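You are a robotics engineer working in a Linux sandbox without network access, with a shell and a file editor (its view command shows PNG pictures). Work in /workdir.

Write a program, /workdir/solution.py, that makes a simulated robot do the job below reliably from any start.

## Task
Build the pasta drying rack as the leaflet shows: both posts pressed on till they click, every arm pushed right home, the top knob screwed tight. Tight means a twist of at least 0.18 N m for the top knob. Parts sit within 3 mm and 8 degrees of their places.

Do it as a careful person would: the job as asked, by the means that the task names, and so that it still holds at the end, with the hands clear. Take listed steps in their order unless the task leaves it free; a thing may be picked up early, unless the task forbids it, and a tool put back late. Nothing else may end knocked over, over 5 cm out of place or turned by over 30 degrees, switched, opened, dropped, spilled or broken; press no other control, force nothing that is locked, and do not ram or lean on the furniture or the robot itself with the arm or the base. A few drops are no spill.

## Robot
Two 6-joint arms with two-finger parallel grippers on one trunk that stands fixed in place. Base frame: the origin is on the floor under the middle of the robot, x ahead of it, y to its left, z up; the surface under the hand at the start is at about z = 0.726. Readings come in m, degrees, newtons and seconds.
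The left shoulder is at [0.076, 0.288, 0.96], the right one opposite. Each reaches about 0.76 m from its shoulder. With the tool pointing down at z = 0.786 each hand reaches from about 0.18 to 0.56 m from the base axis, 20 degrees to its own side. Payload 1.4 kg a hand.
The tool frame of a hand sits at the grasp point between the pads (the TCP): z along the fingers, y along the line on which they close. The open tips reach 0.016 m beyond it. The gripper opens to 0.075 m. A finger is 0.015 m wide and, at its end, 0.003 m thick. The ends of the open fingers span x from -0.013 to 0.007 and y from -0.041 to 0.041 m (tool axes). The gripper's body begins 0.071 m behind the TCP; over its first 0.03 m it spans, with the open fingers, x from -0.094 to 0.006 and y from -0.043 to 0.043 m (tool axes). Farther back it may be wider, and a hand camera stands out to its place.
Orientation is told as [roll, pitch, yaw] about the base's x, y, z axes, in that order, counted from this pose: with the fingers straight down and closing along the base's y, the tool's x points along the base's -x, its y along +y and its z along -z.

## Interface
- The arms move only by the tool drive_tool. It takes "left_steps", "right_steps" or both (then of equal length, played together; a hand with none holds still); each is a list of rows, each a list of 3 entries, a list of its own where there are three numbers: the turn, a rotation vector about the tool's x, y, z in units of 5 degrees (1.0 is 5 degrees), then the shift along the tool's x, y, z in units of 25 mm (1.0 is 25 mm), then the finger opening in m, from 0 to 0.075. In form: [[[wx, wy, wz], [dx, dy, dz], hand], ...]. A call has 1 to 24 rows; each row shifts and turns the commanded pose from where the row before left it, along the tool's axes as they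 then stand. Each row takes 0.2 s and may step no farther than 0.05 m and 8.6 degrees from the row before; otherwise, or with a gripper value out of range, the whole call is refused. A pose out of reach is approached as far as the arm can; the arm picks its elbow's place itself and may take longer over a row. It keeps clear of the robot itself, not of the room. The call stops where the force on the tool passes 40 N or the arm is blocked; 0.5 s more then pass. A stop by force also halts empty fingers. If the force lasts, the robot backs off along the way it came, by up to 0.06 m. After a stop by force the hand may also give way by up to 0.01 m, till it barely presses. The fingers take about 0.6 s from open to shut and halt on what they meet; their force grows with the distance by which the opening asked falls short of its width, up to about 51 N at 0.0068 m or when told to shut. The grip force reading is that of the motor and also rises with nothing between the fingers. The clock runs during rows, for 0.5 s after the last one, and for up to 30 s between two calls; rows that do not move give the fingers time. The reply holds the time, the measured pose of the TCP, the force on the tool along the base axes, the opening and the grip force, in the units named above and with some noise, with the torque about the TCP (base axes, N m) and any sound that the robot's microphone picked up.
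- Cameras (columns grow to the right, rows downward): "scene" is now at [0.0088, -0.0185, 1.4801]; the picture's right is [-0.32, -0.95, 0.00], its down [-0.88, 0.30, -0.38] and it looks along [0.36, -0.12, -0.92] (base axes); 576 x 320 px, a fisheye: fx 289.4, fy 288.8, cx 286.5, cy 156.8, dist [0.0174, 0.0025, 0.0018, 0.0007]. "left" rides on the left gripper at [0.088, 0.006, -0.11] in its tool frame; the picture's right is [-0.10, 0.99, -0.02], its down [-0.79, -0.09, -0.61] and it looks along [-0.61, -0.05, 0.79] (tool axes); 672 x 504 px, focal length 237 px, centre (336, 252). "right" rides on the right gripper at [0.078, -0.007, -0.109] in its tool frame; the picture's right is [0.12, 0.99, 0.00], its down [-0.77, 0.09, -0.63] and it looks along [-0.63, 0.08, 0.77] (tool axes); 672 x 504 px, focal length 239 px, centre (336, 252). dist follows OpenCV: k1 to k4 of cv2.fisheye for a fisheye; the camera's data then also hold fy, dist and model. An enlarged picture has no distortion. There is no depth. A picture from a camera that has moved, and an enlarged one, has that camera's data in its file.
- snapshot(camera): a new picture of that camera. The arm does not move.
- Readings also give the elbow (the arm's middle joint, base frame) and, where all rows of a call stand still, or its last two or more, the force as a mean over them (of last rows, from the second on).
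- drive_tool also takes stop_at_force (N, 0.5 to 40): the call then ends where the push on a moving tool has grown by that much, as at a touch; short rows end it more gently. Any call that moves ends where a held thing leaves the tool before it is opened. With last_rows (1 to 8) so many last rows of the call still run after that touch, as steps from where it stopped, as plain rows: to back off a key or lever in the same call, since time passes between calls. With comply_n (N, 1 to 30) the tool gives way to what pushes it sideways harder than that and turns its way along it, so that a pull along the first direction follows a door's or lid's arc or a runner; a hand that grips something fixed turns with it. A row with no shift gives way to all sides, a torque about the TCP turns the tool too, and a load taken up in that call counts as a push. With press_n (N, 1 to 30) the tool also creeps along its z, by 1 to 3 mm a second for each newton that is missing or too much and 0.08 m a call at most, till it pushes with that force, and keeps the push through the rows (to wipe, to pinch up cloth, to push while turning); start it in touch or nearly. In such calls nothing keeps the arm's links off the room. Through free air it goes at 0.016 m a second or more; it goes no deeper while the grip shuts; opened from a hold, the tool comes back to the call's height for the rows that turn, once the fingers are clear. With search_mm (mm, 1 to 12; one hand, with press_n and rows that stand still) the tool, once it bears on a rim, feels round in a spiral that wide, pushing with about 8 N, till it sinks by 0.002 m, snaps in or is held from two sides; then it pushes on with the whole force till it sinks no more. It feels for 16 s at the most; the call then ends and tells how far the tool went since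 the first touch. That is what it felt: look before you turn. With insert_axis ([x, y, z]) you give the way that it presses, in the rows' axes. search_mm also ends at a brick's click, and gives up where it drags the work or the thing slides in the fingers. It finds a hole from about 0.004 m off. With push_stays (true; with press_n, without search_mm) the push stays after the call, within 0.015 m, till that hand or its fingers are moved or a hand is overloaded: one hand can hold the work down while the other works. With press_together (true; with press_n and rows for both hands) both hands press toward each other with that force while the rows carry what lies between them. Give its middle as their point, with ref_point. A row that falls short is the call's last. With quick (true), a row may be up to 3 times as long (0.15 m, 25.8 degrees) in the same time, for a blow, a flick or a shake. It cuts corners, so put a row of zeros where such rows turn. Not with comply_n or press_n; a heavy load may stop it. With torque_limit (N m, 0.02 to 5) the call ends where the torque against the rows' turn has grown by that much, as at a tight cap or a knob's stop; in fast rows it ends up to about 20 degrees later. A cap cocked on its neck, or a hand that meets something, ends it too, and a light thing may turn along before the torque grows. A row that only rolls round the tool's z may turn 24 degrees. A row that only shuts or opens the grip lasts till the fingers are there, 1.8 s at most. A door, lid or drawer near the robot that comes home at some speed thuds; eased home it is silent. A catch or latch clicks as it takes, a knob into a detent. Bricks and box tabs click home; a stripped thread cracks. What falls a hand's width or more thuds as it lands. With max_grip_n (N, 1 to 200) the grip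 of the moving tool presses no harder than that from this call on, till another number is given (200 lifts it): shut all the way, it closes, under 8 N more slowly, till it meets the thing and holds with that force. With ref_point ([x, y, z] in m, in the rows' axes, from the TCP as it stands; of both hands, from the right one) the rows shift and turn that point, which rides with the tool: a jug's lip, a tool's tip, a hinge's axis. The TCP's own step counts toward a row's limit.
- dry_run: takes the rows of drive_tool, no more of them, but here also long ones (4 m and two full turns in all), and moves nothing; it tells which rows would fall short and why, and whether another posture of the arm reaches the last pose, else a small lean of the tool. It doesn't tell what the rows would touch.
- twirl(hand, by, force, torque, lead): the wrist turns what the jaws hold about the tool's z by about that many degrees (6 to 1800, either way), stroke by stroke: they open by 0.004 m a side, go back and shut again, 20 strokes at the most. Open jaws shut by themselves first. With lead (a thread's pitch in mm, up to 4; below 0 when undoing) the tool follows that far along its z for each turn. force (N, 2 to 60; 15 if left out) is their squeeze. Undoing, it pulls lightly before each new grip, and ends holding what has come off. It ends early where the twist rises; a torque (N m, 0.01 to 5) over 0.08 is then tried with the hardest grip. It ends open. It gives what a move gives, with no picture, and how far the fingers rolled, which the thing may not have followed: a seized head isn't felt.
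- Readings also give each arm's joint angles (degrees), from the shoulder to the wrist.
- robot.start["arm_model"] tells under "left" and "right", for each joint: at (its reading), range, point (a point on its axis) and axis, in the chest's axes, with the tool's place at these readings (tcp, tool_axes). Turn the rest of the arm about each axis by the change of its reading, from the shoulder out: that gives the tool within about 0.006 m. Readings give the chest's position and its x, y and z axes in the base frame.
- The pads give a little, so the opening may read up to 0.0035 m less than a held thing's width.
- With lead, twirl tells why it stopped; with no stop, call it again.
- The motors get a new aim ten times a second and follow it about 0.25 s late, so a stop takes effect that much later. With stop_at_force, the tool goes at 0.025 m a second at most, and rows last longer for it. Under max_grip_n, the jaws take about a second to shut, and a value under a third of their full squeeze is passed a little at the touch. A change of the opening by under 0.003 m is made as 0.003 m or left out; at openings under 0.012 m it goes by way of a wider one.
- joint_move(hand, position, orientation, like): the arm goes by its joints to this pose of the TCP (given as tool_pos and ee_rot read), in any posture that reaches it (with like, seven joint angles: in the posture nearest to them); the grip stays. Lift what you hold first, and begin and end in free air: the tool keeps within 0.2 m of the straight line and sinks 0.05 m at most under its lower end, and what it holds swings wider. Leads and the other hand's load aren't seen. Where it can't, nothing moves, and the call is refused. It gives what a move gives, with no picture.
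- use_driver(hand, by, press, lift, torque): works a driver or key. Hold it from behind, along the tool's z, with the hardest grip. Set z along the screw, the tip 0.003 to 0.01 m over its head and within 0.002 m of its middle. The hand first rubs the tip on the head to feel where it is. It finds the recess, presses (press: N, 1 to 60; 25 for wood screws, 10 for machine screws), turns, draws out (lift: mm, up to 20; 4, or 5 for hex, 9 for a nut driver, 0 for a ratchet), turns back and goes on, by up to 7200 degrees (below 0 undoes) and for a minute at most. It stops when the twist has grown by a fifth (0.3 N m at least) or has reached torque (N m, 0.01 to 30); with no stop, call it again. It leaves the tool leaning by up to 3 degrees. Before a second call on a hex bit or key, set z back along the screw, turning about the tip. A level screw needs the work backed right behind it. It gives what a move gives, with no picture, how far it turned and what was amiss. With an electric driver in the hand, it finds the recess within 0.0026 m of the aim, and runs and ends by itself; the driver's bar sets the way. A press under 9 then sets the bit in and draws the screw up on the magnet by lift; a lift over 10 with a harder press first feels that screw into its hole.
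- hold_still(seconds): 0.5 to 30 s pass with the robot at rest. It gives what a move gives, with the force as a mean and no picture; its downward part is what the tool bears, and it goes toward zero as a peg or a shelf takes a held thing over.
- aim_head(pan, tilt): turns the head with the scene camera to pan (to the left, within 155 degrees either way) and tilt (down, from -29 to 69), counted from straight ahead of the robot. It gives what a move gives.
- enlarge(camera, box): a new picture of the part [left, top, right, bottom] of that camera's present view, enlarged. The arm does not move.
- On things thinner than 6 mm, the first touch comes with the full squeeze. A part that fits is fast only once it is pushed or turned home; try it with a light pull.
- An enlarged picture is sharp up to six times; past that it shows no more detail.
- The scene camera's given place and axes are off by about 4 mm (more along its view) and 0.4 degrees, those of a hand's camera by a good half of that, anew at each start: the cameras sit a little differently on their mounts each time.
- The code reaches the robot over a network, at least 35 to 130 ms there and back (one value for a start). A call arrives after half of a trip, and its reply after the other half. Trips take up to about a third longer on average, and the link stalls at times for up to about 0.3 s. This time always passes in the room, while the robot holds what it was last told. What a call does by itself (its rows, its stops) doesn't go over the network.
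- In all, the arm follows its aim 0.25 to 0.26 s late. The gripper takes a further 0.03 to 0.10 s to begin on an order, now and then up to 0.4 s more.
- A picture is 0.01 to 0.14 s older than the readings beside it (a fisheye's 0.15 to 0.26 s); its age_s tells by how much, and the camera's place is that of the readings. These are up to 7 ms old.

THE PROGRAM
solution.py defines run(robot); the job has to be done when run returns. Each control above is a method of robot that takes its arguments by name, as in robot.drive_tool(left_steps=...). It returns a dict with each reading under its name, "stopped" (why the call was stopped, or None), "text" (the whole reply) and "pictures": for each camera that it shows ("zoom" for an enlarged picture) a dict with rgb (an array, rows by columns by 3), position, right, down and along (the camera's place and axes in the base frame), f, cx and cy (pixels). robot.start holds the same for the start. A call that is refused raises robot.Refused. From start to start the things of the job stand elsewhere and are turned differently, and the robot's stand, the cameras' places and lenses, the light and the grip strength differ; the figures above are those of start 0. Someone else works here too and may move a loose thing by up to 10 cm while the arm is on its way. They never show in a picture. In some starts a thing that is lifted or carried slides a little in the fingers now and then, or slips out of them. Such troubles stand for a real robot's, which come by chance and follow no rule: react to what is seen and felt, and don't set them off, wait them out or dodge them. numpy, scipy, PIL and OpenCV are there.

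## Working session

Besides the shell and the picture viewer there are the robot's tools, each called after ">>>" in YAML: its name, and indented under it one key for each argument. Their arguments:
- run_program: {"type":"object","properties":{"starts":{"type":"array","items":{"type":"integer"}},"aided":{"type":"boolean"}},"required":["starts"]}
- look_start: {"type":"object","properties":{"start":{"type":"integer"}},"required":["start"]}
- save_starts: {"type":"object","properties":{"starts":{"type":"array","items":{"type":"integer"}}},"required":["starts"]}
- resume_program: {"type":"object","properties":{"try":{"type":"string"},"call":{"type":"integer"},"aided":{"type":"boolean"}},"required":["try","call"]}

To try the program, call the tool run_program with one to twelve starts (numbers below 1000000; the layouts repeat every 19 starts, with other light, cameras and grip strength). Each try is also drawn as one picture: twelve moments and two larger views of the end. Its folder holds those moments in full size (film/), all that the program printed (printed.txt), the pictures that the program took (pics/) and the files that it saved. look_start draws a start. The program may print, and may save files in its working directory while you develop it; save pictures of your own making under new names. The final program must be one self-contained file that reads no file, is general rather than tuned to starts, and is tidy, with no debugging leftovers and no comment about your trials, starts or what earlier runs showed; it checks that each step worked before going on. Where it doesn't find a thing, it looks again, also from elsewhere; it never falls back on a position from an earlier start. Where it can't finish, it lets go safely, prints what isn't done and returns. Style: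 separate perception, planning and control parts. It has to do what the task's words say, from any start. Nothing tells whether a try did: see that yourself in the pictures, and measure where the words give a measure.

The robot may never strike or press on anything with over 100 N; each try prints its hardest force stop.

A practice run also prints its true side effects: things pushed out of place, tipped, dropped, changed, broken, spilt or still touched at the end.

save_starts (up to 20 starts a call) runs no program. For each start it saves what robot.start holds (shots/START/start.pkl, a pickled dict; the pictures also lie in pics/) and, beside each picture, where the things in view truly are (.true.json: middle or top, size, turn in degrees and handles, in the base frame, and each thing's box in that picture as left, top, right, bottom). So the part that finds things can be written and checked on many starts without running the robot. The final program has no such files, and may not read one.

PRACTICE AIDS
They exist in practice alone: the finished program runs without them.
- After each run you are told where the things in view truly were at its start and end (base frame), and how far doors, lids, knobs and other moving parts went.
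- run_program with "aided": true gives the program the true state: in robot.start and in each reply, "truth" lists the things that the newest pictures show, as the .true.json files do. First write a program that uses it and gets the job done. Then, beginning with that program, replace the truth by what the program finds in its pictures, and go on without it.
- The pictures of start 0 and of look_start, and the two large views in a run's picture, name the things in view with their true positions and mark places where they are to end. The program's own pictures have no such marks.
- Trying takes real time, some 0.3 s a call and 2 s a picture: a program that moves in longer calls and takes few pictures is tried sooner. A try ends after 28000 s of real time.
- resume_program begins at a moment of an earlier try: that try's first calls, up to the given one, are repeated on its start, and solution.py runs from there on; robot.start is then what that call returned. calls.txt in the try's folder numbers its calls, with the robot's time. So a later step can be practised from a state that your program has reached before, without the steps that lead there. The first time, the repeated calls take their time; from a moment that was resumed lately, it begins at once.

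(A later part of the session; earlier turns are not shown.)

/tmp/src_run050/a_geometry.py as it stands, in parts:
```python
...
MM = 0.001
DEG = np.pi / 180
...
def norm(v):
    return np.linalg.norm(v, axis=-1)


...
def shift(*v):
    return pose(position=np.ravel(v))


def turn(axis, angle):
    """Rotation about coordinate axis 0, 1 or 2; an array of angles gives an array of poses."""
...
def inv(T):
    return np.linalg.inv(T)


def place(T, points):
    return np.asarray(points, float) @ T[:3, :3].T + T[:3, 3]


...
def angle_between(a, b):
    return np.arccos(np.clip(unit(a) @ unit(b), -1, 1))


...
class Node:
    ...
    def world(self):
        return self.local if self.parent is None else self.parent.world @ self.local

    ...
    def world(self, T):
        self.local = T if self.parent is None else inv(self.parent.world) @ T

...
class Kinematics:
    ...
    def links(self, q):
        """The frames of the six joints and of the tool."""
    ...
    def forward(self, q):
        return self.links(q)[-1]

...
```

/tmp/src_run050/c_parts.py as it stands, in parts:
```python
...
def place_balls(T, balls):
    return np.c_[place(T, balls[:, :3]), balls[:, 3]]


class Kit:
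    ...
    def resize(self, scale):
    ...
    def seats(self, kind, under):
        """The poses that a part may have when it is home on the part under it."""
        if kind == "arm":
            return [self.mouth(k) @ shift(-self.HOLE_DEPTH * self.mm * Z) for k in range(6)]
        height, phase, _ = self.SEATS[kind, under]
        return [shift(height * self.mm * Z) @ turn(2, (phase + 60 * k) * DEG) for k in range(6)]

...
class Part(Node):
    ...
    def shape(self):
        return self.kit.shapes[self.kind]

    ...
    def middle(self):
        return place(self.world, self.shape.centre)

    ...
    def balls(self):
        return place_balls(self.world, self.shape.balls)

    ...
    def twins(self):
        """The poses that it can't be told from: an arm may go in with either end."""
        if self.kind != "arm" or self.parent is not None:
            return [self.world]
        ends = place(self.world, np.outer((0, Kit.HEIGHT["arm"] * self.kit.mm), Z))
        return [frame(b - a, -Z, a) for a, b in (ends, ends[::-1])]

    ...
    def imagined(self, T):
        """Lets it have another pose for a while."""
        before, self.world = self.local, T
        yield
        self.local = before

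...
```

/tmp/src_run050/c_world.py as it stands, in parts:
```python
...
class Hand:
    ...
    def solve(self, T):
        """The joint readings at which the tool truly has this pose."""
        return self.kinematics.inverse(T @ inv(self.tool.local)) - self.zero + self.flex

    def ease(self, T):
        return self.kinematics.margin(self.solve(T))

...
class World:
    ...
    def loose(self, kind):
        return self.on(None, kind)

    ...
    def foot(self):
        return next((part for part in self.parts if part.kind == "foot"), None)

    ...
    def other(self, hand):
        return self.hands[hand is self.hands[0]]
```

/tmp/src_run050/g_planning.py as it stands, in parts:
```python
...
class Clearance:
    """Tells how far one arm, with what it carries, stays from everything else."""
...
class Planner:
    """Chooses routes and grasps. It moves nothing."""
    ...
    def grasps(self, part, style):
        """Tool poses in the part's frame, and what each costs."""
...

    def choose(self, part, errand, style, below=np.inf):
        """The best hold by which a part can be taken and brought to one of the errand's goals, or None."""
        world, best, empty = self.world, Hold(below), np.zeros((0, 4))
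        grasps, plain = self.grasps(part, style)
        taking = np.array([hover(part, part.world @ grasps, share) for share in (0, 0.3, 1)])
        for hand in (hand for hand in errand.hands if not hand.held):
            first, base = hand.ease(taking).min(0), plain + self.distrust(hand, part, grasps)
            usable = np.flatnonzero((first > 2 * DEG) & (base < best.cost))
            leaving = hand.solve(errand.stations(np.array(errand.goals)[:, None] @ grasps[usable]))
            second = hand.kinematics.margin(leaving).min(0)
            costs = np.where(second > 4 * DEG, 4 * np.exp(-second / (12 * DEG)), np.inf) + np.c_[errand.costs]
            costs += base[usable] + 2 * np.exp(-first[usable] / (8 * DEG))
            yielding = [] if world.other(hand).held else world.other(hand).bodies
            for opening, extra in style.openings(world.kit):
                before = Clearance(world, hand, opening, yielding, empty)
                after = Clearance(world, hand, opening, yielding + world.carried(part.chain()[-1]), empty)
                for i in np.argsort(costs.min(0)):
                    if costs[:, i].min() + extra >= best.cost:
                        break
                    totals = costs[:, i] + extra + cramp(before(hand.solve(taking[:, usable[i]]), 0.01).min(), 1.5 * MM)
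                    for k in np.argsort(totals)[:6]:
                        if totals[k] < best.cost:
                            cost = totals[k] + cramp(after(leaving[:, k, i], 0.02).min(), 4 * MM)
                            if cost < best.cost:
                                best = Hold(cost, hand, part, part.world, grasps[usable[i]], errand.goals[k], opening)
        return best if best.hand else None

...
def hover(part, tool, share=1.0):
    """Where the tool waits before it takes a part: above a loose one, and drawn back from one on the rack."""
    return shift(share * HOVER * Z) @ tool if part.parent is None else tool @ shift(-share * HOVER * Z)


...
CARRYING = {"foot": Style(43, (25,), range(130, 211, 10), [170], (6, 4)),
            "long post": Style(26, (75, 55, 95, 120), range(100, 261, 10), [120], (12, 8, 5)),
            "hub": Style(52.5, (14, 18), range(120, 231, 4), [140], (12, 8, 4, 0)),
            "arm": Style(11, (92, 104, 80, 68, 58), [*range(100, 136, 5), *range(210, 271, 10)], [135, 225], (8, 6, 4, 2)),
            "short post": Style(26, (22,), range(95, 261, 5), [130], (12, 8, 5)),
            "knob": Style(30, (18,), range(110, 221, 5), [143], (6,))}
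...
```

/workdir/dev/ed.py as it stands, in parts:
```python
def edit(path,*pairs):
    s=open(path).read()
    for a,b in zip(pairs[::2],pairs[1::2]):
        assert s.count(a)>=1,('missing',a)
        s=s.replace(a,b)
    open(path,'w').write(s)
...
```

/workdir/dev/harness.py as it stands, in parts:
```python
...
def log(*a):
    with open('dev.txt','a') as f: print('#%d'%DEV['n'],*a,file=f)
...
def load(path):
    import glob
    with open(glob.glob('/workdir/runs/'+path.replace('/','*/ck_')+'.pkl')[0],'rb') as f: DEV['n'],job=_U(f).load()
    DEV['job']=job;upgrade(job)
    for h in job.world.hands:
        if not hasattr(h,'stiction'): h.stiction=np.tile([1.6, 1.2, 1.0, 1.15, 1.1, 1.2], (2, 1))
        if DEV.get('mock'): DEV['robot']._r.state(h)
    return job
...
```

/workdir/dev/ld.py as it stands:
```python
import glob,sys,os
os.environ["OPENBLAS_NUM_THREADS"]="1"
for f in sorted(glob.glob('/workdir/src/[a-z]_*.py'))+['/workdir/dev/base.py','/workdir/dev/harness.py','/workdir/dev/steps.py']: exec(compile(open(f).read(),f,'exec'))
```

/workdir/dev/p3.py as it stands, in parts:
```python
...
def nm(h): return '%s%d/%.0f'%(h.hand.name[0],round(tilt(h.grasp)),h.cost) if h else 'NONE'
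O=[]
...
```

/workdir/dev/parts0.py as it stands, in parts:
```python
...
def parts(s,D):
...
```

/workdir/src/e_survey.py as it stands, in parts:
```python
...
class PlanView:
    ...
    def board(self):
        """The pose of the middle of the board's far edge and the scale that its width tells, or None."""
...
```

```bash
cd /workdir && cat > dev/m1.py <<'EOF'
exec(open('dev/ld.py').read())
import re
np.set_printoptions(precision=0,suppress=True,linewidth=200)
names=['palm','cam','f+','f-','fore','wrist']
def members(h,q):
    L=h.kinematics.links(q);T=L[-1]
    return [(T,h.tool.shape),(T@h.mount,h.camera.shape),(T@shift(0.005*Y),h.fingers[0].shape),(T@shift(-0.005*Y),h.fingers[1].shape),(L[2],h.limbs[1].shape),(L[3],h.limbs[2].shape)]
def dist(A,B):
    (Ta,a),(Tb,b)=A,B
    p=place(inv(Ta)@Tb,b.corners);q=place(inv(Tb)@Ta,a.corners);balls=place_balls(inv(Ta)@Tb,b.balls);b2=place_balls(inv(Tb)@Ta,a.balls)
    f=lambda s,p,r=0:min(((p@P[:,:3].T+P[:,3]).max(1)-r).min() for P in s.pieces)
    return min(f(a,p),f(b,q),f(a,balls[:,:3],balls[:,3]),f(b,b2[:,:3],b2[:,3]))
rows=[]
for d in sorted(glob.glob('runs/048*')+glob.glob('runs/050*')):
    if not os.path.exists(d+'/ck_cal.pkl'): continue
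    job=load(d[5:]+'/cal');L,R=job.world.hands;J=np.loadtxt(d+'/jl.txt');txt=open(d+'/dev.txt').read()
    flags={int(m[0]):m[1] for m in re.findall(r'#(\d+) drive_tool .*?(would meet|near the other)',txt)}
    last={};meas={}
    for n in np.unique(J[:,0]):
        rr=J[J[:,0]==n]
        for r in rr: last[r[1]]=r[3:9];meas[r[1]]=r[9:15]
        if len(last)==2 and (len(rr)==2 or n in flags) and norm(L.kinematics.forward(last[1])[:3,3]-R.kinematics.forward(last[-1])[:3,3])<0.3:
            D=np.array([[dist(a,b) for b in members(R,last[-1])] for a in members(L,last[1])]);i,j=np.unravel_index(D.argmin(),D.shape)
            rows.append((D.min()/MM,d[5:],int(n),flags.get(n,''),names[i],names[j],last[1].copy(),last[-1].copy(),meas[1].copy(),meas[-1].copy()))
pickle.dump(rows,open('/tmp/m1.pkl','wb'))
rows.sort(key=lambda r:r[0])
for k,r in enumerate(rows):
    if k<45 or r[3]: print(k,'%.0f'%r[0],*r[1:6])
print(len(rows),np.percentile([r[0] for r in rows],[2,5,10,25,50]))
EOF
python dev/m1.py
```

```text
0 -35 050_start200 522 near the other palm palm
1 -35 050_start198 278 would meet palm f-
2 -32 050_start200 520  f- palm
3 -32 048_start106 892  palm palm
4 -31 048_start106 792  palm palm
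5 -30 050_start200 660  f+ palm
6 -30 048_start106 790  palm palm
7 -30 048_start106 894  f- palm
8 -29 050_start200 661  palm palm
9 -29 050_start192 217  palm f-
10 -29 050_start200 659  palm palm
11 -29 050_start200 518  palm palm
12 -28 050_start200 663  palm palm
13 -28 050_start200 985  f+ palm
14 -28 048_start109 699  palm palm
15 -28 048_start106 893  f+ palm
16 -28 048_start105 880  palm palm
17 -28 048_start106 545  f- palm
18 -28 048_start106 890  palm palm
19 -28 048_start106 551  palm palm
20 -28 050_start200 1092  f+ palm
21 -28 050_start200 662  f+ palm
22 -27 048_start106 895  f+ palm
23 -27 048_start106 549  f- palm
24 -27 050_start195 440  palm f-
25 -27 048_start105 874  palm palm
26 -27 048_start105 878  palm palm
27 -27 048_start105 876  palm palm
28 -27 050_start195 436  palm f-
29 -27 050_start195 758  palm palm
30 -26 048_start106 547  palm palm
31 -26 050_start195 438  palm f-
32 -26 048_start109 698  palm palm
33 -26 048_start105 875  f+ palm
34 -26 048_start106 891  f+ palm
35 -26 050_start198 282 would meet palm palm
36 -26 050_start195 754  palm f+
37 -26 048_start109 695  palm palm
38 -26 048_start105 877  f+ palm
39 -26 048_start105 879  f+ palm
40 -26 050_start195 669  palm f+
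41 -25 050_start200 658  f+ palm
42 -25 048_start106 552  f+ palm
43 -25 050_start190 877  f+ palm
44 -25 048_start109 933  f- palm
84 -23 048_start110 270 near the other palm f-
90 -22 050_start192 218 near the other palm palm
198 -12 048_start111 1018 near the other cam wrist
268 -6 050_start206 334 would meet f+ f+
271 -5 048_start103 405 would meet wrist palm
290 -4 050_start206 364 would meet cam wrist
349 1 050_start198 579 would meet cam wrist
358 2 050_start206 338 would meet cam wrist
363 2 050_start206 346 would meet cam wrist
367 2 050_start206 342 would meet cam wrist
372 3 050_start206 350 would meet cam wrist
374 3 050_start206 354 would meet cam wrist
375 3 050_start206 358 would meet cam wrist
376 3 050_start206 362 would meet cam wrist
2202 [-25. -21.  -9.  14.  37.]
```

```bash
cd /workdir && cat > /tmp/a.py <<'EOF'
exec(open('dev/m1.py').read().split('rows=[]')[0])
rows=pickle.load(open('/tmp/m1.pkl','rb'));job=load('050_start206/cal');L,R=job.world.hands
def D(a,b):
    D=np.array([[dist(x,y) for y in members(R,b)] for x in members(L,a)]);i,j=np.unravel_index(D.argmin(),D.shape);return D.min()/MM,names[i],names[j]
out=[]
for r in rows:
    if r[0]<25: out.append((min(D(r[6],r[9]),D(r[8],r[7])),D(r[8],r[9]),r))
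out.sort(key=lambda o:o[0][0])
for k,(a,b,r) in enumerate(out):
    if k<25 or r[3]: print(k,'%.0f'%a[0],*a[1:],'| %.0f'%b[0],*b[1:],'| %.0f'%r[0],*r[1:4])
EOF
python /tmp/a.py
```

```text
0 -31 palm cam | 19 f+ cam | -10 050_start194 319 
1 -31 palm cam | 14 wrist cam | -17 050_start194 315 
2 -30 palm cam | 14 wrist cam | -16 050_start194 317 
3 -30 palm cam | 16 wrist cam | -12 050_start194 313 
4 -25 cam palm | 0 cam wrist | -6 050_start206 334 would meet
5 -25 palm palm | -10 palm f- | -28 048_start105 880 
6 -24 palm f+ | 6 f+ f- | -35 050_start198 278 would meet
7 -24 cam wrist | -19 cam palm | -4 050_start206 364 would meet
8 -22 cam palm | -1 cam wrist | -10 050_start206 333 
9 -22 palm cam | 16 wrist cam | -6 050_start194 311 
10 -22 cam palm | 4 cam wrist | -0 048_start111 269 
11 -22 cam palm | 2 cam wrist | -3 048_start111 268 
12 -20 cam palm | 4 cam wrist | -3 048_start111 266 
13 -20 palm f- | -3 palm f- | -26 050_start198 282 would meet
14 -19 cam palm | 5 cam wrist | -4 048_start111 264 
15 -19 cam palm | 29 cam f+ | -3 050_start198 1036 
16 -18 cam palm | 6 cam wrist | -2 048_start111 262 
17 -17 cam palm | 20 cam wrist | -4 050_start198 441 
18 -16 cam palm | 18 cam f+ | -8 048_start103 308 
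19 -16 palm f+ | 16 palm palm | -24 050_start200 521 
20 -16 cam palm | 0 cam wrist | -7 050_start206 331 
21 -16 cam f+ | 20 cam f- | -8 048_start103 304 
22 -15 cam palm | 24 cam f+ | -2 050_start198 941 
23 -15 cam f+ | 20 cam f+ | -9 048_start103 306 
24 -15 cam palm | 29 cam f+ | 1 050_start198 1034 
25 -15 palm f+ | 19 palm f+ | -35 050_start200 522 near the other
32 -12 wrist palm | 29 wrist f- | -22 050_start192 218 near the other
37 -11 cam palm | 4 cam wrist | 2 050_start206 338 would meet
38 -11 cam palm | 4 cam wrist | 2 050_start206 346 would meet
40 -11 cam palm | 4 cam wrist | 2 050_start206 342 would meet
44 -10 cam wrist | 4 cam wrist | 3 050_start206 350 would meet
45 -10 cam palm | 4 cam wrist | 3 050_start206 354 would meet
46 -10 cam palm | 4 cam wrist | 3 050_start206 358 would meet
47 -10 cam palm | 4 cam wrist | 3 050_start206 362 would meet
80 -4 wrist f- | -2 wrist palm | -5 048_start103 405 would meet
100 -3 f+ f- | 28 f+ palm | -23 048_start110 270 near the other
111 -2 cam wrist | 9 cam wrist | 1 050_start198 579 would meet
125 -0 cam wrist | 21 cam wrist | -12 048_start111 1018 near the other
```

```bash
cd /workdir && cat > /tmp/a.py <<'EOF'
exec(open('dev/m1.py').read().split('rows=[]')[0])
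import re
rows=pickle.load(open('/tmp/m1.pkl','rb'));job=load('050_start206/cal');L,R=job.world.hands
def D(a,b):
    D=np.array([[dist(x,y) for y in members(R,b)] for x in members(L,a)]);i,j=np.unravel_index(D.argmin(),D.shape);return D.min()/MM,names[i],names[j]
G=[]
for r in rows:
    if G and G[-1][-1][1]==r[1] and r[2]-G[-1][-1][2]<=2: G[-1].append(r)
    else: G.append([r])
out=[]
for g in G:
    txt=open('runs/'+g[0][1]+'/dev.txt').read()
    hs={m[1][0]:'%s@%s'%(m[3],m[2]) for m in re.findall(r'#(\d+) hold arm (\w+) \S+ (\d+)\.\d tilt (\d+)',txt) if int(m[0])<g[0][2]}
    m=min(D(r[8],r[9]) for r in g);w=min(norm((L.kinematics.links(r[6])[-1]@shift(-.044,0,-.1)-R.kinematics.links(r[7])[-1]@shift(-.044,0,-.1))[:3,3]) for r in g)
    out.append((m[0],'%.0f %s %s'%m,'cmd %.0f'%min(r[0] for r in g),'w %.0f'%(w/MM),g[0][1][-3:],g[0][2],hs.get('l'),hs.get('r'),*{r[3] for r in g}))
for o in sorted(out):
    if o[0]<50 and not(o[4]=='206' and o[5]>336): print(*o[1:])
print(len(out))
EOF
python /tmp/a.py
```

```text
-10 palm f- cmd -28 w 81 105 866 250@97 250@97 
-3 palm f- cmd -26 w 92 198 282 260@58 240@71 would meet
-2 wrist palm cmd -5 w 113 103 405 270@66 240@70 would meet
-1 cam wrist cmd -10 w 139 206 324 115@99 260@62  would meet
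2 cam wrist cmd -5 w 140 111 253 115@99 260@62 
6 f+ f- cmd -35 w 55 198 277 260@58 240@71  would meet
9 cam wrist cmd 1 w 184 198 578 115@84 260@92  would meet
11 cam wrist cmd 13 w 157 103 550 115@84 260@91 
13 palm cam cmd -17 w 136 194 305 250@61 110@83 
16 palm palm cmd -35 w 65 200 514 240@72 250@71  near the other
16 cam wrist cmd -4 w 152 198 433 115@84 260@92 
17 cam f- cmd -6 w 159 198 1025 115@70 250@95 
18 cam f+ cmd -15 w 164 103 295 110@81 240@70 
21 cam wrist cmd -12 w 170 111 1015 115@88 270@83  near the other
23 wrist f- cmd -25 w 91 110 264 260@72 240@100  near the other
23 f+ wrist cmd -28 w 77 106 537 240@98 260@96 
24 cam f+ cmd -2 w 161 198 929 115@70 250@95 
25 wrist palm cmd -29 w 73 192 210 260@59 230@97  near the other
25 f- wrist cmd -32 w 74 106 884 240@98 250@62 
26 palm f- cmd -28 w 83 109 687 240@98 250@62 
28 f+ f- cmd -23 w 89 109 800 230@99 260@71 
29 palm f- cmd -25 w 90 109 921 230@99 260@71 
30 palm palm cmd -25 w 95 190 866 230@96 250@60 
30 f+ cam cmd 11 w 184 194 508 240@62 115@85 
30 palm f- cmd -24 w 94 109 461 240@98 260@96 
31 wrist f- cmd -30 w 78 200 651 250@96 250@97 
32 cam cam cmd 23 w 266 120 389 105@87 115@90 
33 f- f- cmd -27 w 83 195 429 260@93 230@96 
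34 palm palm cmd -27 w 84 195 747 250@70 230@96 
35 f+ wrist cmd -28 w 92 200 1081 250@96 240@84 
35 cam palm cmd 9 w 200 192 432 110@83 230@73 
35 palm f- cmd -31 w 86 106 782 240@98 250@72 
36 palm palm cmd -26 w 94 195 658 250@70 230@96 
36 f+ palm cmd -28 w 92 200 976 250@96 240@84 
37 f+ cam cmd 5 w 189 194 717 240@72 115@84 
37 palm f+ cmd -21 w 103 106 977 240@98 240@63 
38 cam f- cmd 13 w 185 110 546 115@89 240@75 
39 cam f- cmd 19 w 191 110 452 115@89 240@75 
39 f+ cam cmd 10 w 183 194 415 240@72 115@85 
40 cam f+ cmd 12 w 192 110 871 115@89 240@75 
41 palm palm cmd -20 w 114 190 772 230@96 250@69 
42 cam f- cmd 4 w 194 120 872 115@90 250@100 
42 cam palm cmd 11 w 194 192 885 115@84 230@73 
43 wrist f- cmd -24 w 109 200 404 240@96 250@95 
43 cam palm cmd 6 w 185 198 830 115@70 240@95 
44 palm f+ cmd -20 w 110 109 367 240@98 250@85 
44 palm palm cmd -25 w 99 106 399 240@98 250@85 
46 palm f- cmd -21 w 110 104 498 240@74 240@99 
46 wrist f- cmd -22 w 104 200 869 240@99 250@97 
47 palm palm cmd -14 w 111 190 425 230@96 250@81 
47 f- cam cmd 10 w 192 194 942 240@84 115@85 
47 palm f- cmd -13 w 123 104 615 240@74 240@99 
48 f+ palm cmd -7 w 121 195 874 240@71 230@96 
48 f+ cam cmd 17 w 194 194 825 240@84 115@85 
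159
```

```bash
cd /workdir && cat dev/p3.py; cat > /tmp/a.py <<'EOF'
exec(open('dev/m1.py').read().split('rows=[]')[0])
job=load('050_start206/cal');L,R=job.world.hands;kit=job.world.kit;kit.resize(1.0)
S=kit.seats('arm','hub')[0]
pts=np.vstack([L.tool.shape.corners,place(L.mount,L.camera.shape.corners),L.fingers[0].shape.corners])
print('    ',[58,68,80,92,104,115,132])
for tilt in [90,100,105,110,115,120,130,220,230,240,250,260,270]:
    row=[]
    for h in (58,68,80,92,104,115,132):
        for way in (0,np.pi):
            G=turn(2,way)@turn(1,tilt*DEG);G[:3,3]=h*MM*Z-G[:3,2]*8*MM
            if (S@G)[2,2]<0: row.append(place(S@G,pts)[:,0].min()/MM)
    print(tilt,np.array(row))
EOF
python /tmp/a.py
```

```text
exec(open('/workdir/dev/ld.py').read())
def world(s):
    job=DEV['job']=_U(open(f'/workdir/worlds/{s}.pkl','rb')).load()[1];upgrade(job);return job
def tilt(G): return np.arctan2(-G[2,0],G[2,2])/DEG%360
def nm(h): return '%s%d/%.0f'%(h.hand.name[0],round(tilt(h.grasp)),h.cost) if h else 'NONE'
O=[]
def relay(s,h): h.part.world=h.goal;O.append(h.part.kind[0]+'('+nm(h)+')'+'^'*int(h.goal[2,2]>.7))
def plan(job,kind,under,seats,hands):
    w=job.world
    try: h=job.provide(kind,Errand.onto(under,kind,seats,hands));p=h.part
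    except Trouble: h=None;p=w.loose(kind)[0]
    p.parent=under;p.seat=p.local=seats[0];p.home=True
    if kind!='arm' or not h or h.cost>5: O.append(kind[0].upper()+':'+nm(h))
if __name__=='__main__':
  Skills.relay=relay
  for s in map(int,sys.argv[1:]):
    job=world(s);w=job.world;job.site=job.planner.site();O.clear();t0=time.time()
    job.place_foot()
    def stack(kind,under):
        plan(job,kind,under,w.kit.seats(kind,under.kind),w.hands);return w.on(under,kind)[0]
    def arms(hub):
        for k in range(3):
            w.foot.world=w.foot.world@turn(2,heading(job.site[:3,1])-heading(hub.world[:3,0])-k*np.pi/3)
            for hand,hole in zip(w.hands,(k,k+3)): plan(job,'arm',hub,[w.kit.seats('arm','hub')[hole]],[hand])
    post=stack('long post',w.foot);hub=stack('hub',post);job.clear_site();arms(hub);stub=stack('short post',post);arms(stack('hub',stub));stack('knob',stub)
    print(s,*O,'%.0fs'%(time.time()-t0),flush=True)
     [58, 68, 80, 92, 104, 115, 132]
90 [-58. -48. -36. -24. -12.  -1.  16.]
100 [-34. -24. -12.  -0.  12.  23.  40.]
105 [-21. -11.   1.  13.  25.  36.  52.]
110 [-8.  2. 14. 26. 38. 49. 66.]
115 [ 6. 16. 28. 40. 52. 63. 80.]
120 [21. 31. 43. 55. 67. 78. 95.]
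130 [ 51.  61.  73.  85.  97. 108. 125.]
220 [ 51.  61.  73.  85.  97. 108. 125.]
230 [ 32.  42.  54.  66.  78.  89. 106.]
240 [14. 24. 36. 48. 60. 71. 88.]
250 [-3.  7. 19. 31. 43. 54. 71.]
260 [-17.  -7.   5.  16.  28.  39.  56.]
270 [-32. -22. -10.   2.  14.  25.  42.]
```

```bash
cd /workdir && grep -n "^def place" -A5 src/a_geometry.py; cat > /tmp/e4.py <<'EOF'
import sys; sys.path.insert(0,'/workdir/dev')
from ed import *
S='/workdir/src/'
edit(S+'g_planning.py','''    def choose(self''','''    def crowding(self, hand, grasps):
        """What these grasps of an arm cost for taking the hand near the middle of the hub, where the other hand works."""
        points = np.r_[hand.tool.shape.corners, place(hand.camera.local, hand.camera.shape.corners)]
        tools = self.world.kit.seats("arm", "hub")[0] @ grasps
        return 4 * np.exp(-(points @ tools[:, 0, :3].T + tools[:, 0, 3]).min(0) / (14 * MM))

    def choose(self''',
'''            usable = np.flatnonzero((first''','''            if part.kind == "arm" and errand.seats:
                base = base + self.crowding(hand, grasps)
            usable = np.flatnonzero((first''')
edit('/workdir/dev/p3.py',"    if kind!='arm' or not h or h.cost>5: O.append(kind[0].upper()+':'+nm(h))",
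"""    m=kind=='arm' and h and -14*np.log(job.planner.crowding(h.hand,h.grasp[None])[0]/4)
    if kind!='arm' and not os.environ.get('A') or not h or kind=='arm' and(h.cost>5 or m<22): O.append(kind[0].upper()+':'+nm(h)+('@%.0f[%.0f]'%(h.grasp[2,3]/MM,m) if m else ''))""")
EOF
python /tmp/e4.py; (A=1 python dev/p3.py 0 1 2 3 4 5 6 7 8 9 > /tmp/s3a.txt 2>&1 & A=1 python dev/p3.py 10 11 12 13 14 15 16 17 18 > /tmp/s3b.txt 2>&1; wait); cat /tmp/s3a.txt /tmp/s3b.txt | cut -c1-220
```

```text
71:def place(T, points):
72-    return np.asarray(points, float) @ T[:3, :3].T + T[:3, 3]
73-
74-
75-def nudge(step):
76-    """The pose of a small step: three shifts, then a rotation vector."""
0 f(l180/1)^ s(l50/11) 55s
1 f(r180/1)^ 2s
2 f(l180/1)^ 1s
3 f(r180/1)^ s(r270/7) 23s
4 f(r180/1)^ l(l240/6) k(r180/2)^ 18s
5 s(l90/5) 6s
6 f(r180/1)^ l(l250/4) A:l110/5@101[36] a(r100/18) a(r80/8) A:l240/7@91[44] k(r190/1)^ 189s
7 f(r180/1)^ l(r100/5) A:l115/5@102[53] s(l80/3) A:l120/5@90[56] 13s
8 k(r150/3)^ s(l270/3) 3s
9 f(l180/1)^ l(l90/11) k(l150/4)^ s(l230/5) 21s
10 f(r180/1)^ l(r80/4) s(r220/8)^ 33s
11 s(l60/8) 22s
12 f(l180/1)^ s(l60/6) 15s
13 f(l180/1)^ 1s
14 f(r180/1)^ l(r240/4) A:r250/3@85[22] s(l70/9) 35s
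15 f(l180/1)^ l(l90/5) 9s
16 f(l180/1)^ k(r170/2)^ 2s
17 f(l170/1)^ 1s
18 f(r180/1)^ l(l230/5) s(l230/4)^ 22s
```

```bash
cd /workdir && cat > /tmp/a.py <<'EOF'
src=open('dev/p3.py').read()
src=src.replace("if __name__=='__main__':","""_d=Planner.direct
def direct(s,parts,e):
    h=_d(s,parts,e)
    if parts[0].kind=='arm': print(e.hands[0].name,len(parts),nm(h),h and (h.grasp[2,3]/MM).round(),h and h.part.middle,h and s.crowding(h.hand,h.grasp[None]),flush=True)
    return h
Planner.direct=direct;Planner.detour=lambda *a:None
if 1:""")
exec(src)
EOF
python /tmp/a.py 6; grep -h "hold arm" runs/048_start120/dev.txt
```

```text
left 6 l110/5 101.0 [0.272 0.124 0.745] [0.302]
right 6 r115/4 103.0 [ 0.293 -0.232  0.745] [0.15]
left 5 l120/5 91.0 [0.269 0.165 0.745] [0.083]
right 5 r115/4 90.0 [ 0.296 -0.274  0.745] [0.389]
left 4 l120/5 91.0 [0.266 0.206 0.745] [0.083]
right 4 r120/4 91.0 [ 0.298 -0.315  0.745] [0.123]
left 3 l120/5 91.0 [0.264 0.247 0.745] [0.083]
right 3 r115/4 89.0 [ 0.301 -0.357  0.745] [0.41]
left 2 l120/5 91.0 [0.261 0.287 0.745] [0.083]
right 2 r115/4 89.0 [ 0.303 -0.399  0.745] [0.41]
left 1 NONE None None None
right 1 NONE None None None
6 f(r180/1)^ L:l240/24 H:r140/1 A:l110/5@101[36] S:l140/1 H:l136/1 A:NONE A:NONE K:NONE 14s
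#240 hold arm left 4.2 102.7 tilt 110 30 [0.268 0.13  0.739]
#242 hold arm right 3.8 90.2 tilt 115 30 [ 0.285 -0.231  0.739]
#332 hold arm left 4.4 87.2 tilt 105 30 [0.27  0.088 0.739]
#334 hold arm right 4.2 90.2 tilt 115 30 [ 0.287 -0.273  0.739]
#432 hold arm left 3.9 90.2 tilt 115 30 [0.266 0.172 0.739]
#434 hold arm right 4.2 90.2 tilt 115 30 [ 0.288 -0.315  0.739]
#612 hold arm left 4.5 92.1 tilt 120 30 [0.265 0.214 0.739]
#614 hold arm right 3.9 90.2 tilt 115 30 [ 0.29  -0.356  0.739]
#716 hold arm left 3.9 90.2 tilt 115 30 [0.263 0.256 0.739]
#718 hold arm right 4.6 90.2 tilt 115 30 [ 0.292 -0.398  0.739]
#809 hold arm left 4.0 90.2 tilt 115 30 [0.261 0.297 0.739]
#811 hold arm right 2.8 100.6 tilt 250 30 [ 0.294 -0.44   0.739]
```

```bash
cd /workdir && cat > /tmp/a.py <<'EOF'
exec(open('dev/p3.py').read().split("if __name__")[0])
job=world(6);w=job.world;P=job.planner
for hand in w.hands:
    arms=sorted(w.loose('arm'),key=lambda p:-hand.side*p.middle[1])
    for part in arms[:2]:
      print(hand.name,part.middle,angle_between(part.world[:3,2],Z)/DEG,place(inv(w.board.world),part.middle)/w.kit.mm)
      for twin in part.twins():
        with part.imagined(twin):
            G,c=P.grasps(part,CARRYING['arm']);taking=np.array([hover(part,part.world@G,s) for s in(0,.3,1)]);first=hand.ease(taking).min(0)
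            u=np.flatnonzero(first>2*DEG);res=[]
            for ig in ([],[w.plate],[w.board]):
                C=Clearance(w,hand,0.021,w.other(hand).bodies+ig,np.zeros((0,4)));r=np.array([C(hand.solve(taking[:,i]),0.01).min() for i in u]);res.append((r>0.5*MM).sum())
            print('   ',len(G),len(u),res,sorted({int(round(tilt(G[i]))) for i in u}))
EOF
python /tmp/a.py
```

```text
left [0.261 0.287 0.745] 90.00416359051464 [-23.054 342.86   14.011]
    1500 787 [np.int64(192), np.int64(221), np.int64(438)] [100, 105, 110, 115, 120, 125, 130, 135]
    1500 162 [np.int64(0), np.int64(110), np.int64(0)] [250, 260, 270]
left [0.264 0.247 0.745] 90.10058892475746 [-23.206 304.16   13.982]
    1500 778 [np.int64(175), np.int64(197), np.int64(438)] [100, 105, 110, 115, 120, 125, 130, 135]
    1500 192 [np.int64(0), np.int64(122), np.int64(0)] [240, 250, 260, 270]
right [ 0.306 -0.44   0.745] 90.59911177341966 [ -23.35  -347.965   13.985]
    1500 599 [np.int64(220), np.int64(220), np.int64(433)] [100, 105, 110, 115, 120, 125, 130, 135]
    1500 437 [np.int64(184), np.int64(226), np.int64(237)] [105, 110, 115, 120, 125, 130, 135, 210, 220, 230, 240, 250, 260, 270]
right [ 0.303 -0.399  0.745] 90.68551976884858 [ -23.236 -308.328   13.964]
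    1500 641 [np.int64(188), np.int64(188), np.int64(444)] [100, 105, 110, 115, 120, 125, 130, 135]
    1500 311 [np.int64(78), np.int64(195), np.int64(88)] [230, 240, 250, 260, 270]
```

```bash
cd /workdir && cat > /tmp/a.py <<'EOF'
src=open('dev/p3.py').read()
src=src.replace("if __name__=='__main__':","""_d=Planner.direct;_c=Planner.crowding
def direct(s,parts,e):
    h=_d(s,parts,e)
    if parts[0].kind=='arm' and (not h or h.part is not parts[0]):
        g=_d(s,parts[:1],e);Planner.crowding=lambda *a:0;k=_d(s,parts[:1],e);Planner.crowding=_c
        print(e.hands[0].name,len(parts),parts[0].middle,s.world.foot.middle,nm(g),g and (g.grasp[2,3]/MM).round(),nm(k),k and (k.grasp[2,3]/MM).round(),flush=True)
    return h
Planner.direct=direct;_t=Planner.detour;Planner.detour=lambda s,p,*a:None
if 1:""")
exec(src)
EOF
A=1 python /tmp/a.py 0 1 2 3 4 5 6 7 8 9 10 11 12 13 14 15 16 17 18 | cut -c1-150
```

```text
0 f(l180/1)^ S:NONE 1s
1 f(r180/1)^ 2s
2 f(l180/1)^ 1s
3 f(r180/1)^ S:NONE 3s
4 f(r180/1)^ k(r180/2)^ 3s
5 S:NONE 1s
left 6 [0.275 0.083 0.745] [ 0.298 -0.073  0.747] l270/39 61.0 l270/8 61.0
left 5 [0.275 0.083 0.745] [ 0.298 -0.073  0.747] NONE None NONE None
left 4 [0.275 0.083 0.745] [ 0.298 -0.073  0.747] NONE None NONE None
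left 3 [0.275 0.083 0.745] [ 0.298 -0.073  0.747] NONE None NONE None
left 2 [0.275 0.083 0.745] [ 0.298 -0.073  0.747] NONE None NONE None
left 1 [0.275 0.083 0.745] [ 0.298 -0.073  0.747] NONE None NONE None
right 1 [0.275 0.083 0.745] [ 0.298 -0.073  0.747] NONE None NONE None
6 f(r180/1)^ A:l110/5@101[36] A:NONE A:NONE K:NONE 36s
7 f(r180/1)^ A:l115/5@102[53] S:NONE A:l120/5@90[56] 3s
8 k(r150/3)^ s(l270/3) 3s
9 f(l180/1)^ L:NONE k(l150/4)^ 1s
10 f(r180/1)^ 2s
11 S:NONE 1s
12 f(l180/1)^ S:NONE 1s
13 f(l180/1)^ 1s
14 f(r180/1)^ A:r250/3@85[22] S:NONE 2s
15 f(l180/1)^ L:NONE 2s
16 f(l180/1)^ k(r170/2)^ 2s
17 f(l170/1)^ 1s
18 f(r180/1)^ S:NONE 1s
```

```bash
cd /workdir && cat > /tmp/a.py <<'EOF'
exec(open('dev/p3.py').read().split("if __name__")[0])
for job in (world(6),load('048_start120/hub3'),load('048_start120/pair5')):
    w=job.world;P=job.planner;hand=w.hands[0]
    part=min(w.loose('arm'),key=lambda p:abs(p.middle[1]-0.083))
    print(hand.name,part.middle,angle_between(part.world[:3,2],Z)/DEG,place(inv(w.board.world),part.middle)/w.kit.mm,hand.mount[:3,3])
    for twin in part.twins():
        with part.imagined(twin):
            G,c=P.grasps(part,CARRYING['arm']);taking=np.array([hover(part,part.world@G,s) for s in(0,.3,1)]);first=hand.ease(taking).min(0)
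            u=np.flatnonzero(first>2*DEG);res=[]
            for ig in ([],[w.plate],[w.board],w.parts):
                C=Clearance(w,hand,0.021,w.other(hand).bodies+ig,np.zeros((0,4)));r=np.array([C(hand.solve(taking[:,i]),0.01).min() for i in u]);res.append(int((r>0.5*MM).sum()))
            C=Clearance(w,hand,0.021,w.other(hand).bodies+[w.board]+w.parts,np.zeros((0,4)))
            print('   ',twin[:3,2],len(G),len(u),res,[(int(round(tilt(G[i]))),int(G[i][2,3]/MM),(C(hand.solve(taking[:,i]))[2]/MM).round().item()) for i in u if abs(norm(G[i][:2,3])/abs(G[i][2,0])-0.012)<1e-4 and 60<G[i][2,3]/MM<105 and round(tilt(G[i]))%10==0 and abs((part.world@G[i])[2,1])<0.1])
EOF
python /tmp/a.py
```

```text
left [0.275 0.083 0.745] 91.3572176958582 [-22.278 148.326  13.989] [ 0.08   0.004 -0.109]
    [ 0.998  0.057 -0.024] 1500 606 [142, 147, 154, 222] [(100, 99, 30.0), (110, 101, 30.0), (120, 103, 30.0), (100, 86, 30.0), (110, 88, 30.0), (120, 90, 30.0), (130, 92, 30.0), (100, 73, 30.0), (110, 75, 30.0), (120, 77, 30.0), (130, 79, 30.0), (100, 63, 30.0), (110, 65, 30.0), (120, 67, 30.0), (130, 68, 30.0)]
    [-0.998 -0.057  0.024] 1500 945 [5, 454, 5, 5] [(100, 99, -32.0), (110, 101, -40.0), (120, 103, -46.0), (130, 104, -43.0), (230, 104, -26.0), (240, 103, -21.0), (250, 101, -16.0), (260, 99, -16.0), (270, 97, 5.0), (110, 88, -33.0), (120, 90, -38.0), (130, 92, -50.0), (220, 93, -26.0), (230, 92, -26.0), (240, 90, -26.0), (250, 88, -26.0), (260, 86, -10.0), (270, 84, 14.0), (110, 75, -22.0), (120, 77, -28.0), (130, 79, -49.0), (220, 80, -19.0), (230, 79, -25.0), (240, 77, -27.0), (250, 75, -28.0), (260, 73, -2.0), (270, 71, 23.0), (120, 67, -24.0), (130, 68, -43.0), (220, 70, -14.0), (230, 68, -18.0), (240, 67, -31.0), (250, 65, -23.0), (260, 63, 5.0), (270, 61, 30.0)]
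left [0.27  0.088 0.739] 90.41952709999057 [-23.376 147.412  13.847] [ 0.088  0.005 -0.111]
    [ 0.999  0.045 -0.007] 1500 638 [129, 154, 144, 209] [(100, 99, 30.0), (110, 101, 30.0), (120, 103, 30.0), (100, 87, 30.0), (110, 89, 30.0), (120, 91, 30.0), (130, 92, 30.0), (100, 74, 29.0), (110, 76, 30.0), (120, 78, 30.0), (130, 80, 30.0), (100, 63, 20.0), (110, 65, 30.0), (120, 67, 30.0), (130, 69, 30.0)]
    [-0.999 -0.045  0.007] 1500 909 [0, 340, 0, 0] [(110, 101, -37.0), (120, 103, -56.0), (240, 103, -25.0), (250, 101, -16.0), (260, 99, -10.0), (270, 97, -7.0), (110, 89, -31.0), (120, 91, -48.0), (130, 92, -45.0), (220, 94, -27.0), (230, 92, -30.0), (240, 91, -32.0), (250, 89, -20.0), (260, 87, -18.0), (270, 85, -1.0), (120, 78, -37.0), (130, 80, -54.0), (220, 81, -23.0), (230, 80, -22.0), (240, 78, -31.0), (250, 76, -29.0), (260, 74, -16.0), (270, 72, 9.0), (120, 67, -32.0), (130, 69, -54.0), (220, 70, -25.0), (230, 69, -15.0), (240, 67, -26.0), (250, 65, -36.0), (260, 63, -10.0), (270, 61, 17.0)]
left [0.27  0.088 0.739] 90.41952709999057 [-23.376 147.412  13.847] [ 0.088  0.005 -0.111]
    [ 0.999  0.045 -0.007] 1500 638 [38, 44, 57, 209] [(100, 99, 30.0), (110, 101, 30.0), (120, 103, 30.0), (100, 87, 30.0), (110, 89, 30.0), (120, 91, 30.0), (130, 92, 30.0), (100, 74, 29.0), (110, 76, 30.0), (120, 78, 30.0), (130, 80, 30.0), (100, 63, 20.0), (110, 65, 30.0), (120, 67, 30.0), (130, 69, 30.0)]
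    [-0.999 -0.045  0.007] 1500 909 [0, 121, 0, 0] [(110, 101, -37.0), (120, 103, -56.0), (240, 103, -25.0), (250, 101, -16.0), (260, 99, -10.0), (270, 97, -7.0), (110, 89, -31.0), (120, 91, -48.0), (130, 92, -45.0), (220, 94, -27.0), (230, 92, -30.0), (240, 91, -32.0), (250, 89, -20.0), (260, 87, -18.0), (270, 85, -1.0), (120, 78, -37.0), (130, 80, -54.0), (220, 81, -23.0), (230, 80, -22.0), (240, 78, -31.0), (250, 76, -29.0), (260, 74, -16.0), (270, 72, 9.0), (120, 67, -32.0), (130, 69, -54.0), (220, 70, -25.0), (230, 69, -15.0), (240, 67, -26.0), (250, 65, -36.0), (260, 63, -10.0), (270, 61, 17.0)]
```

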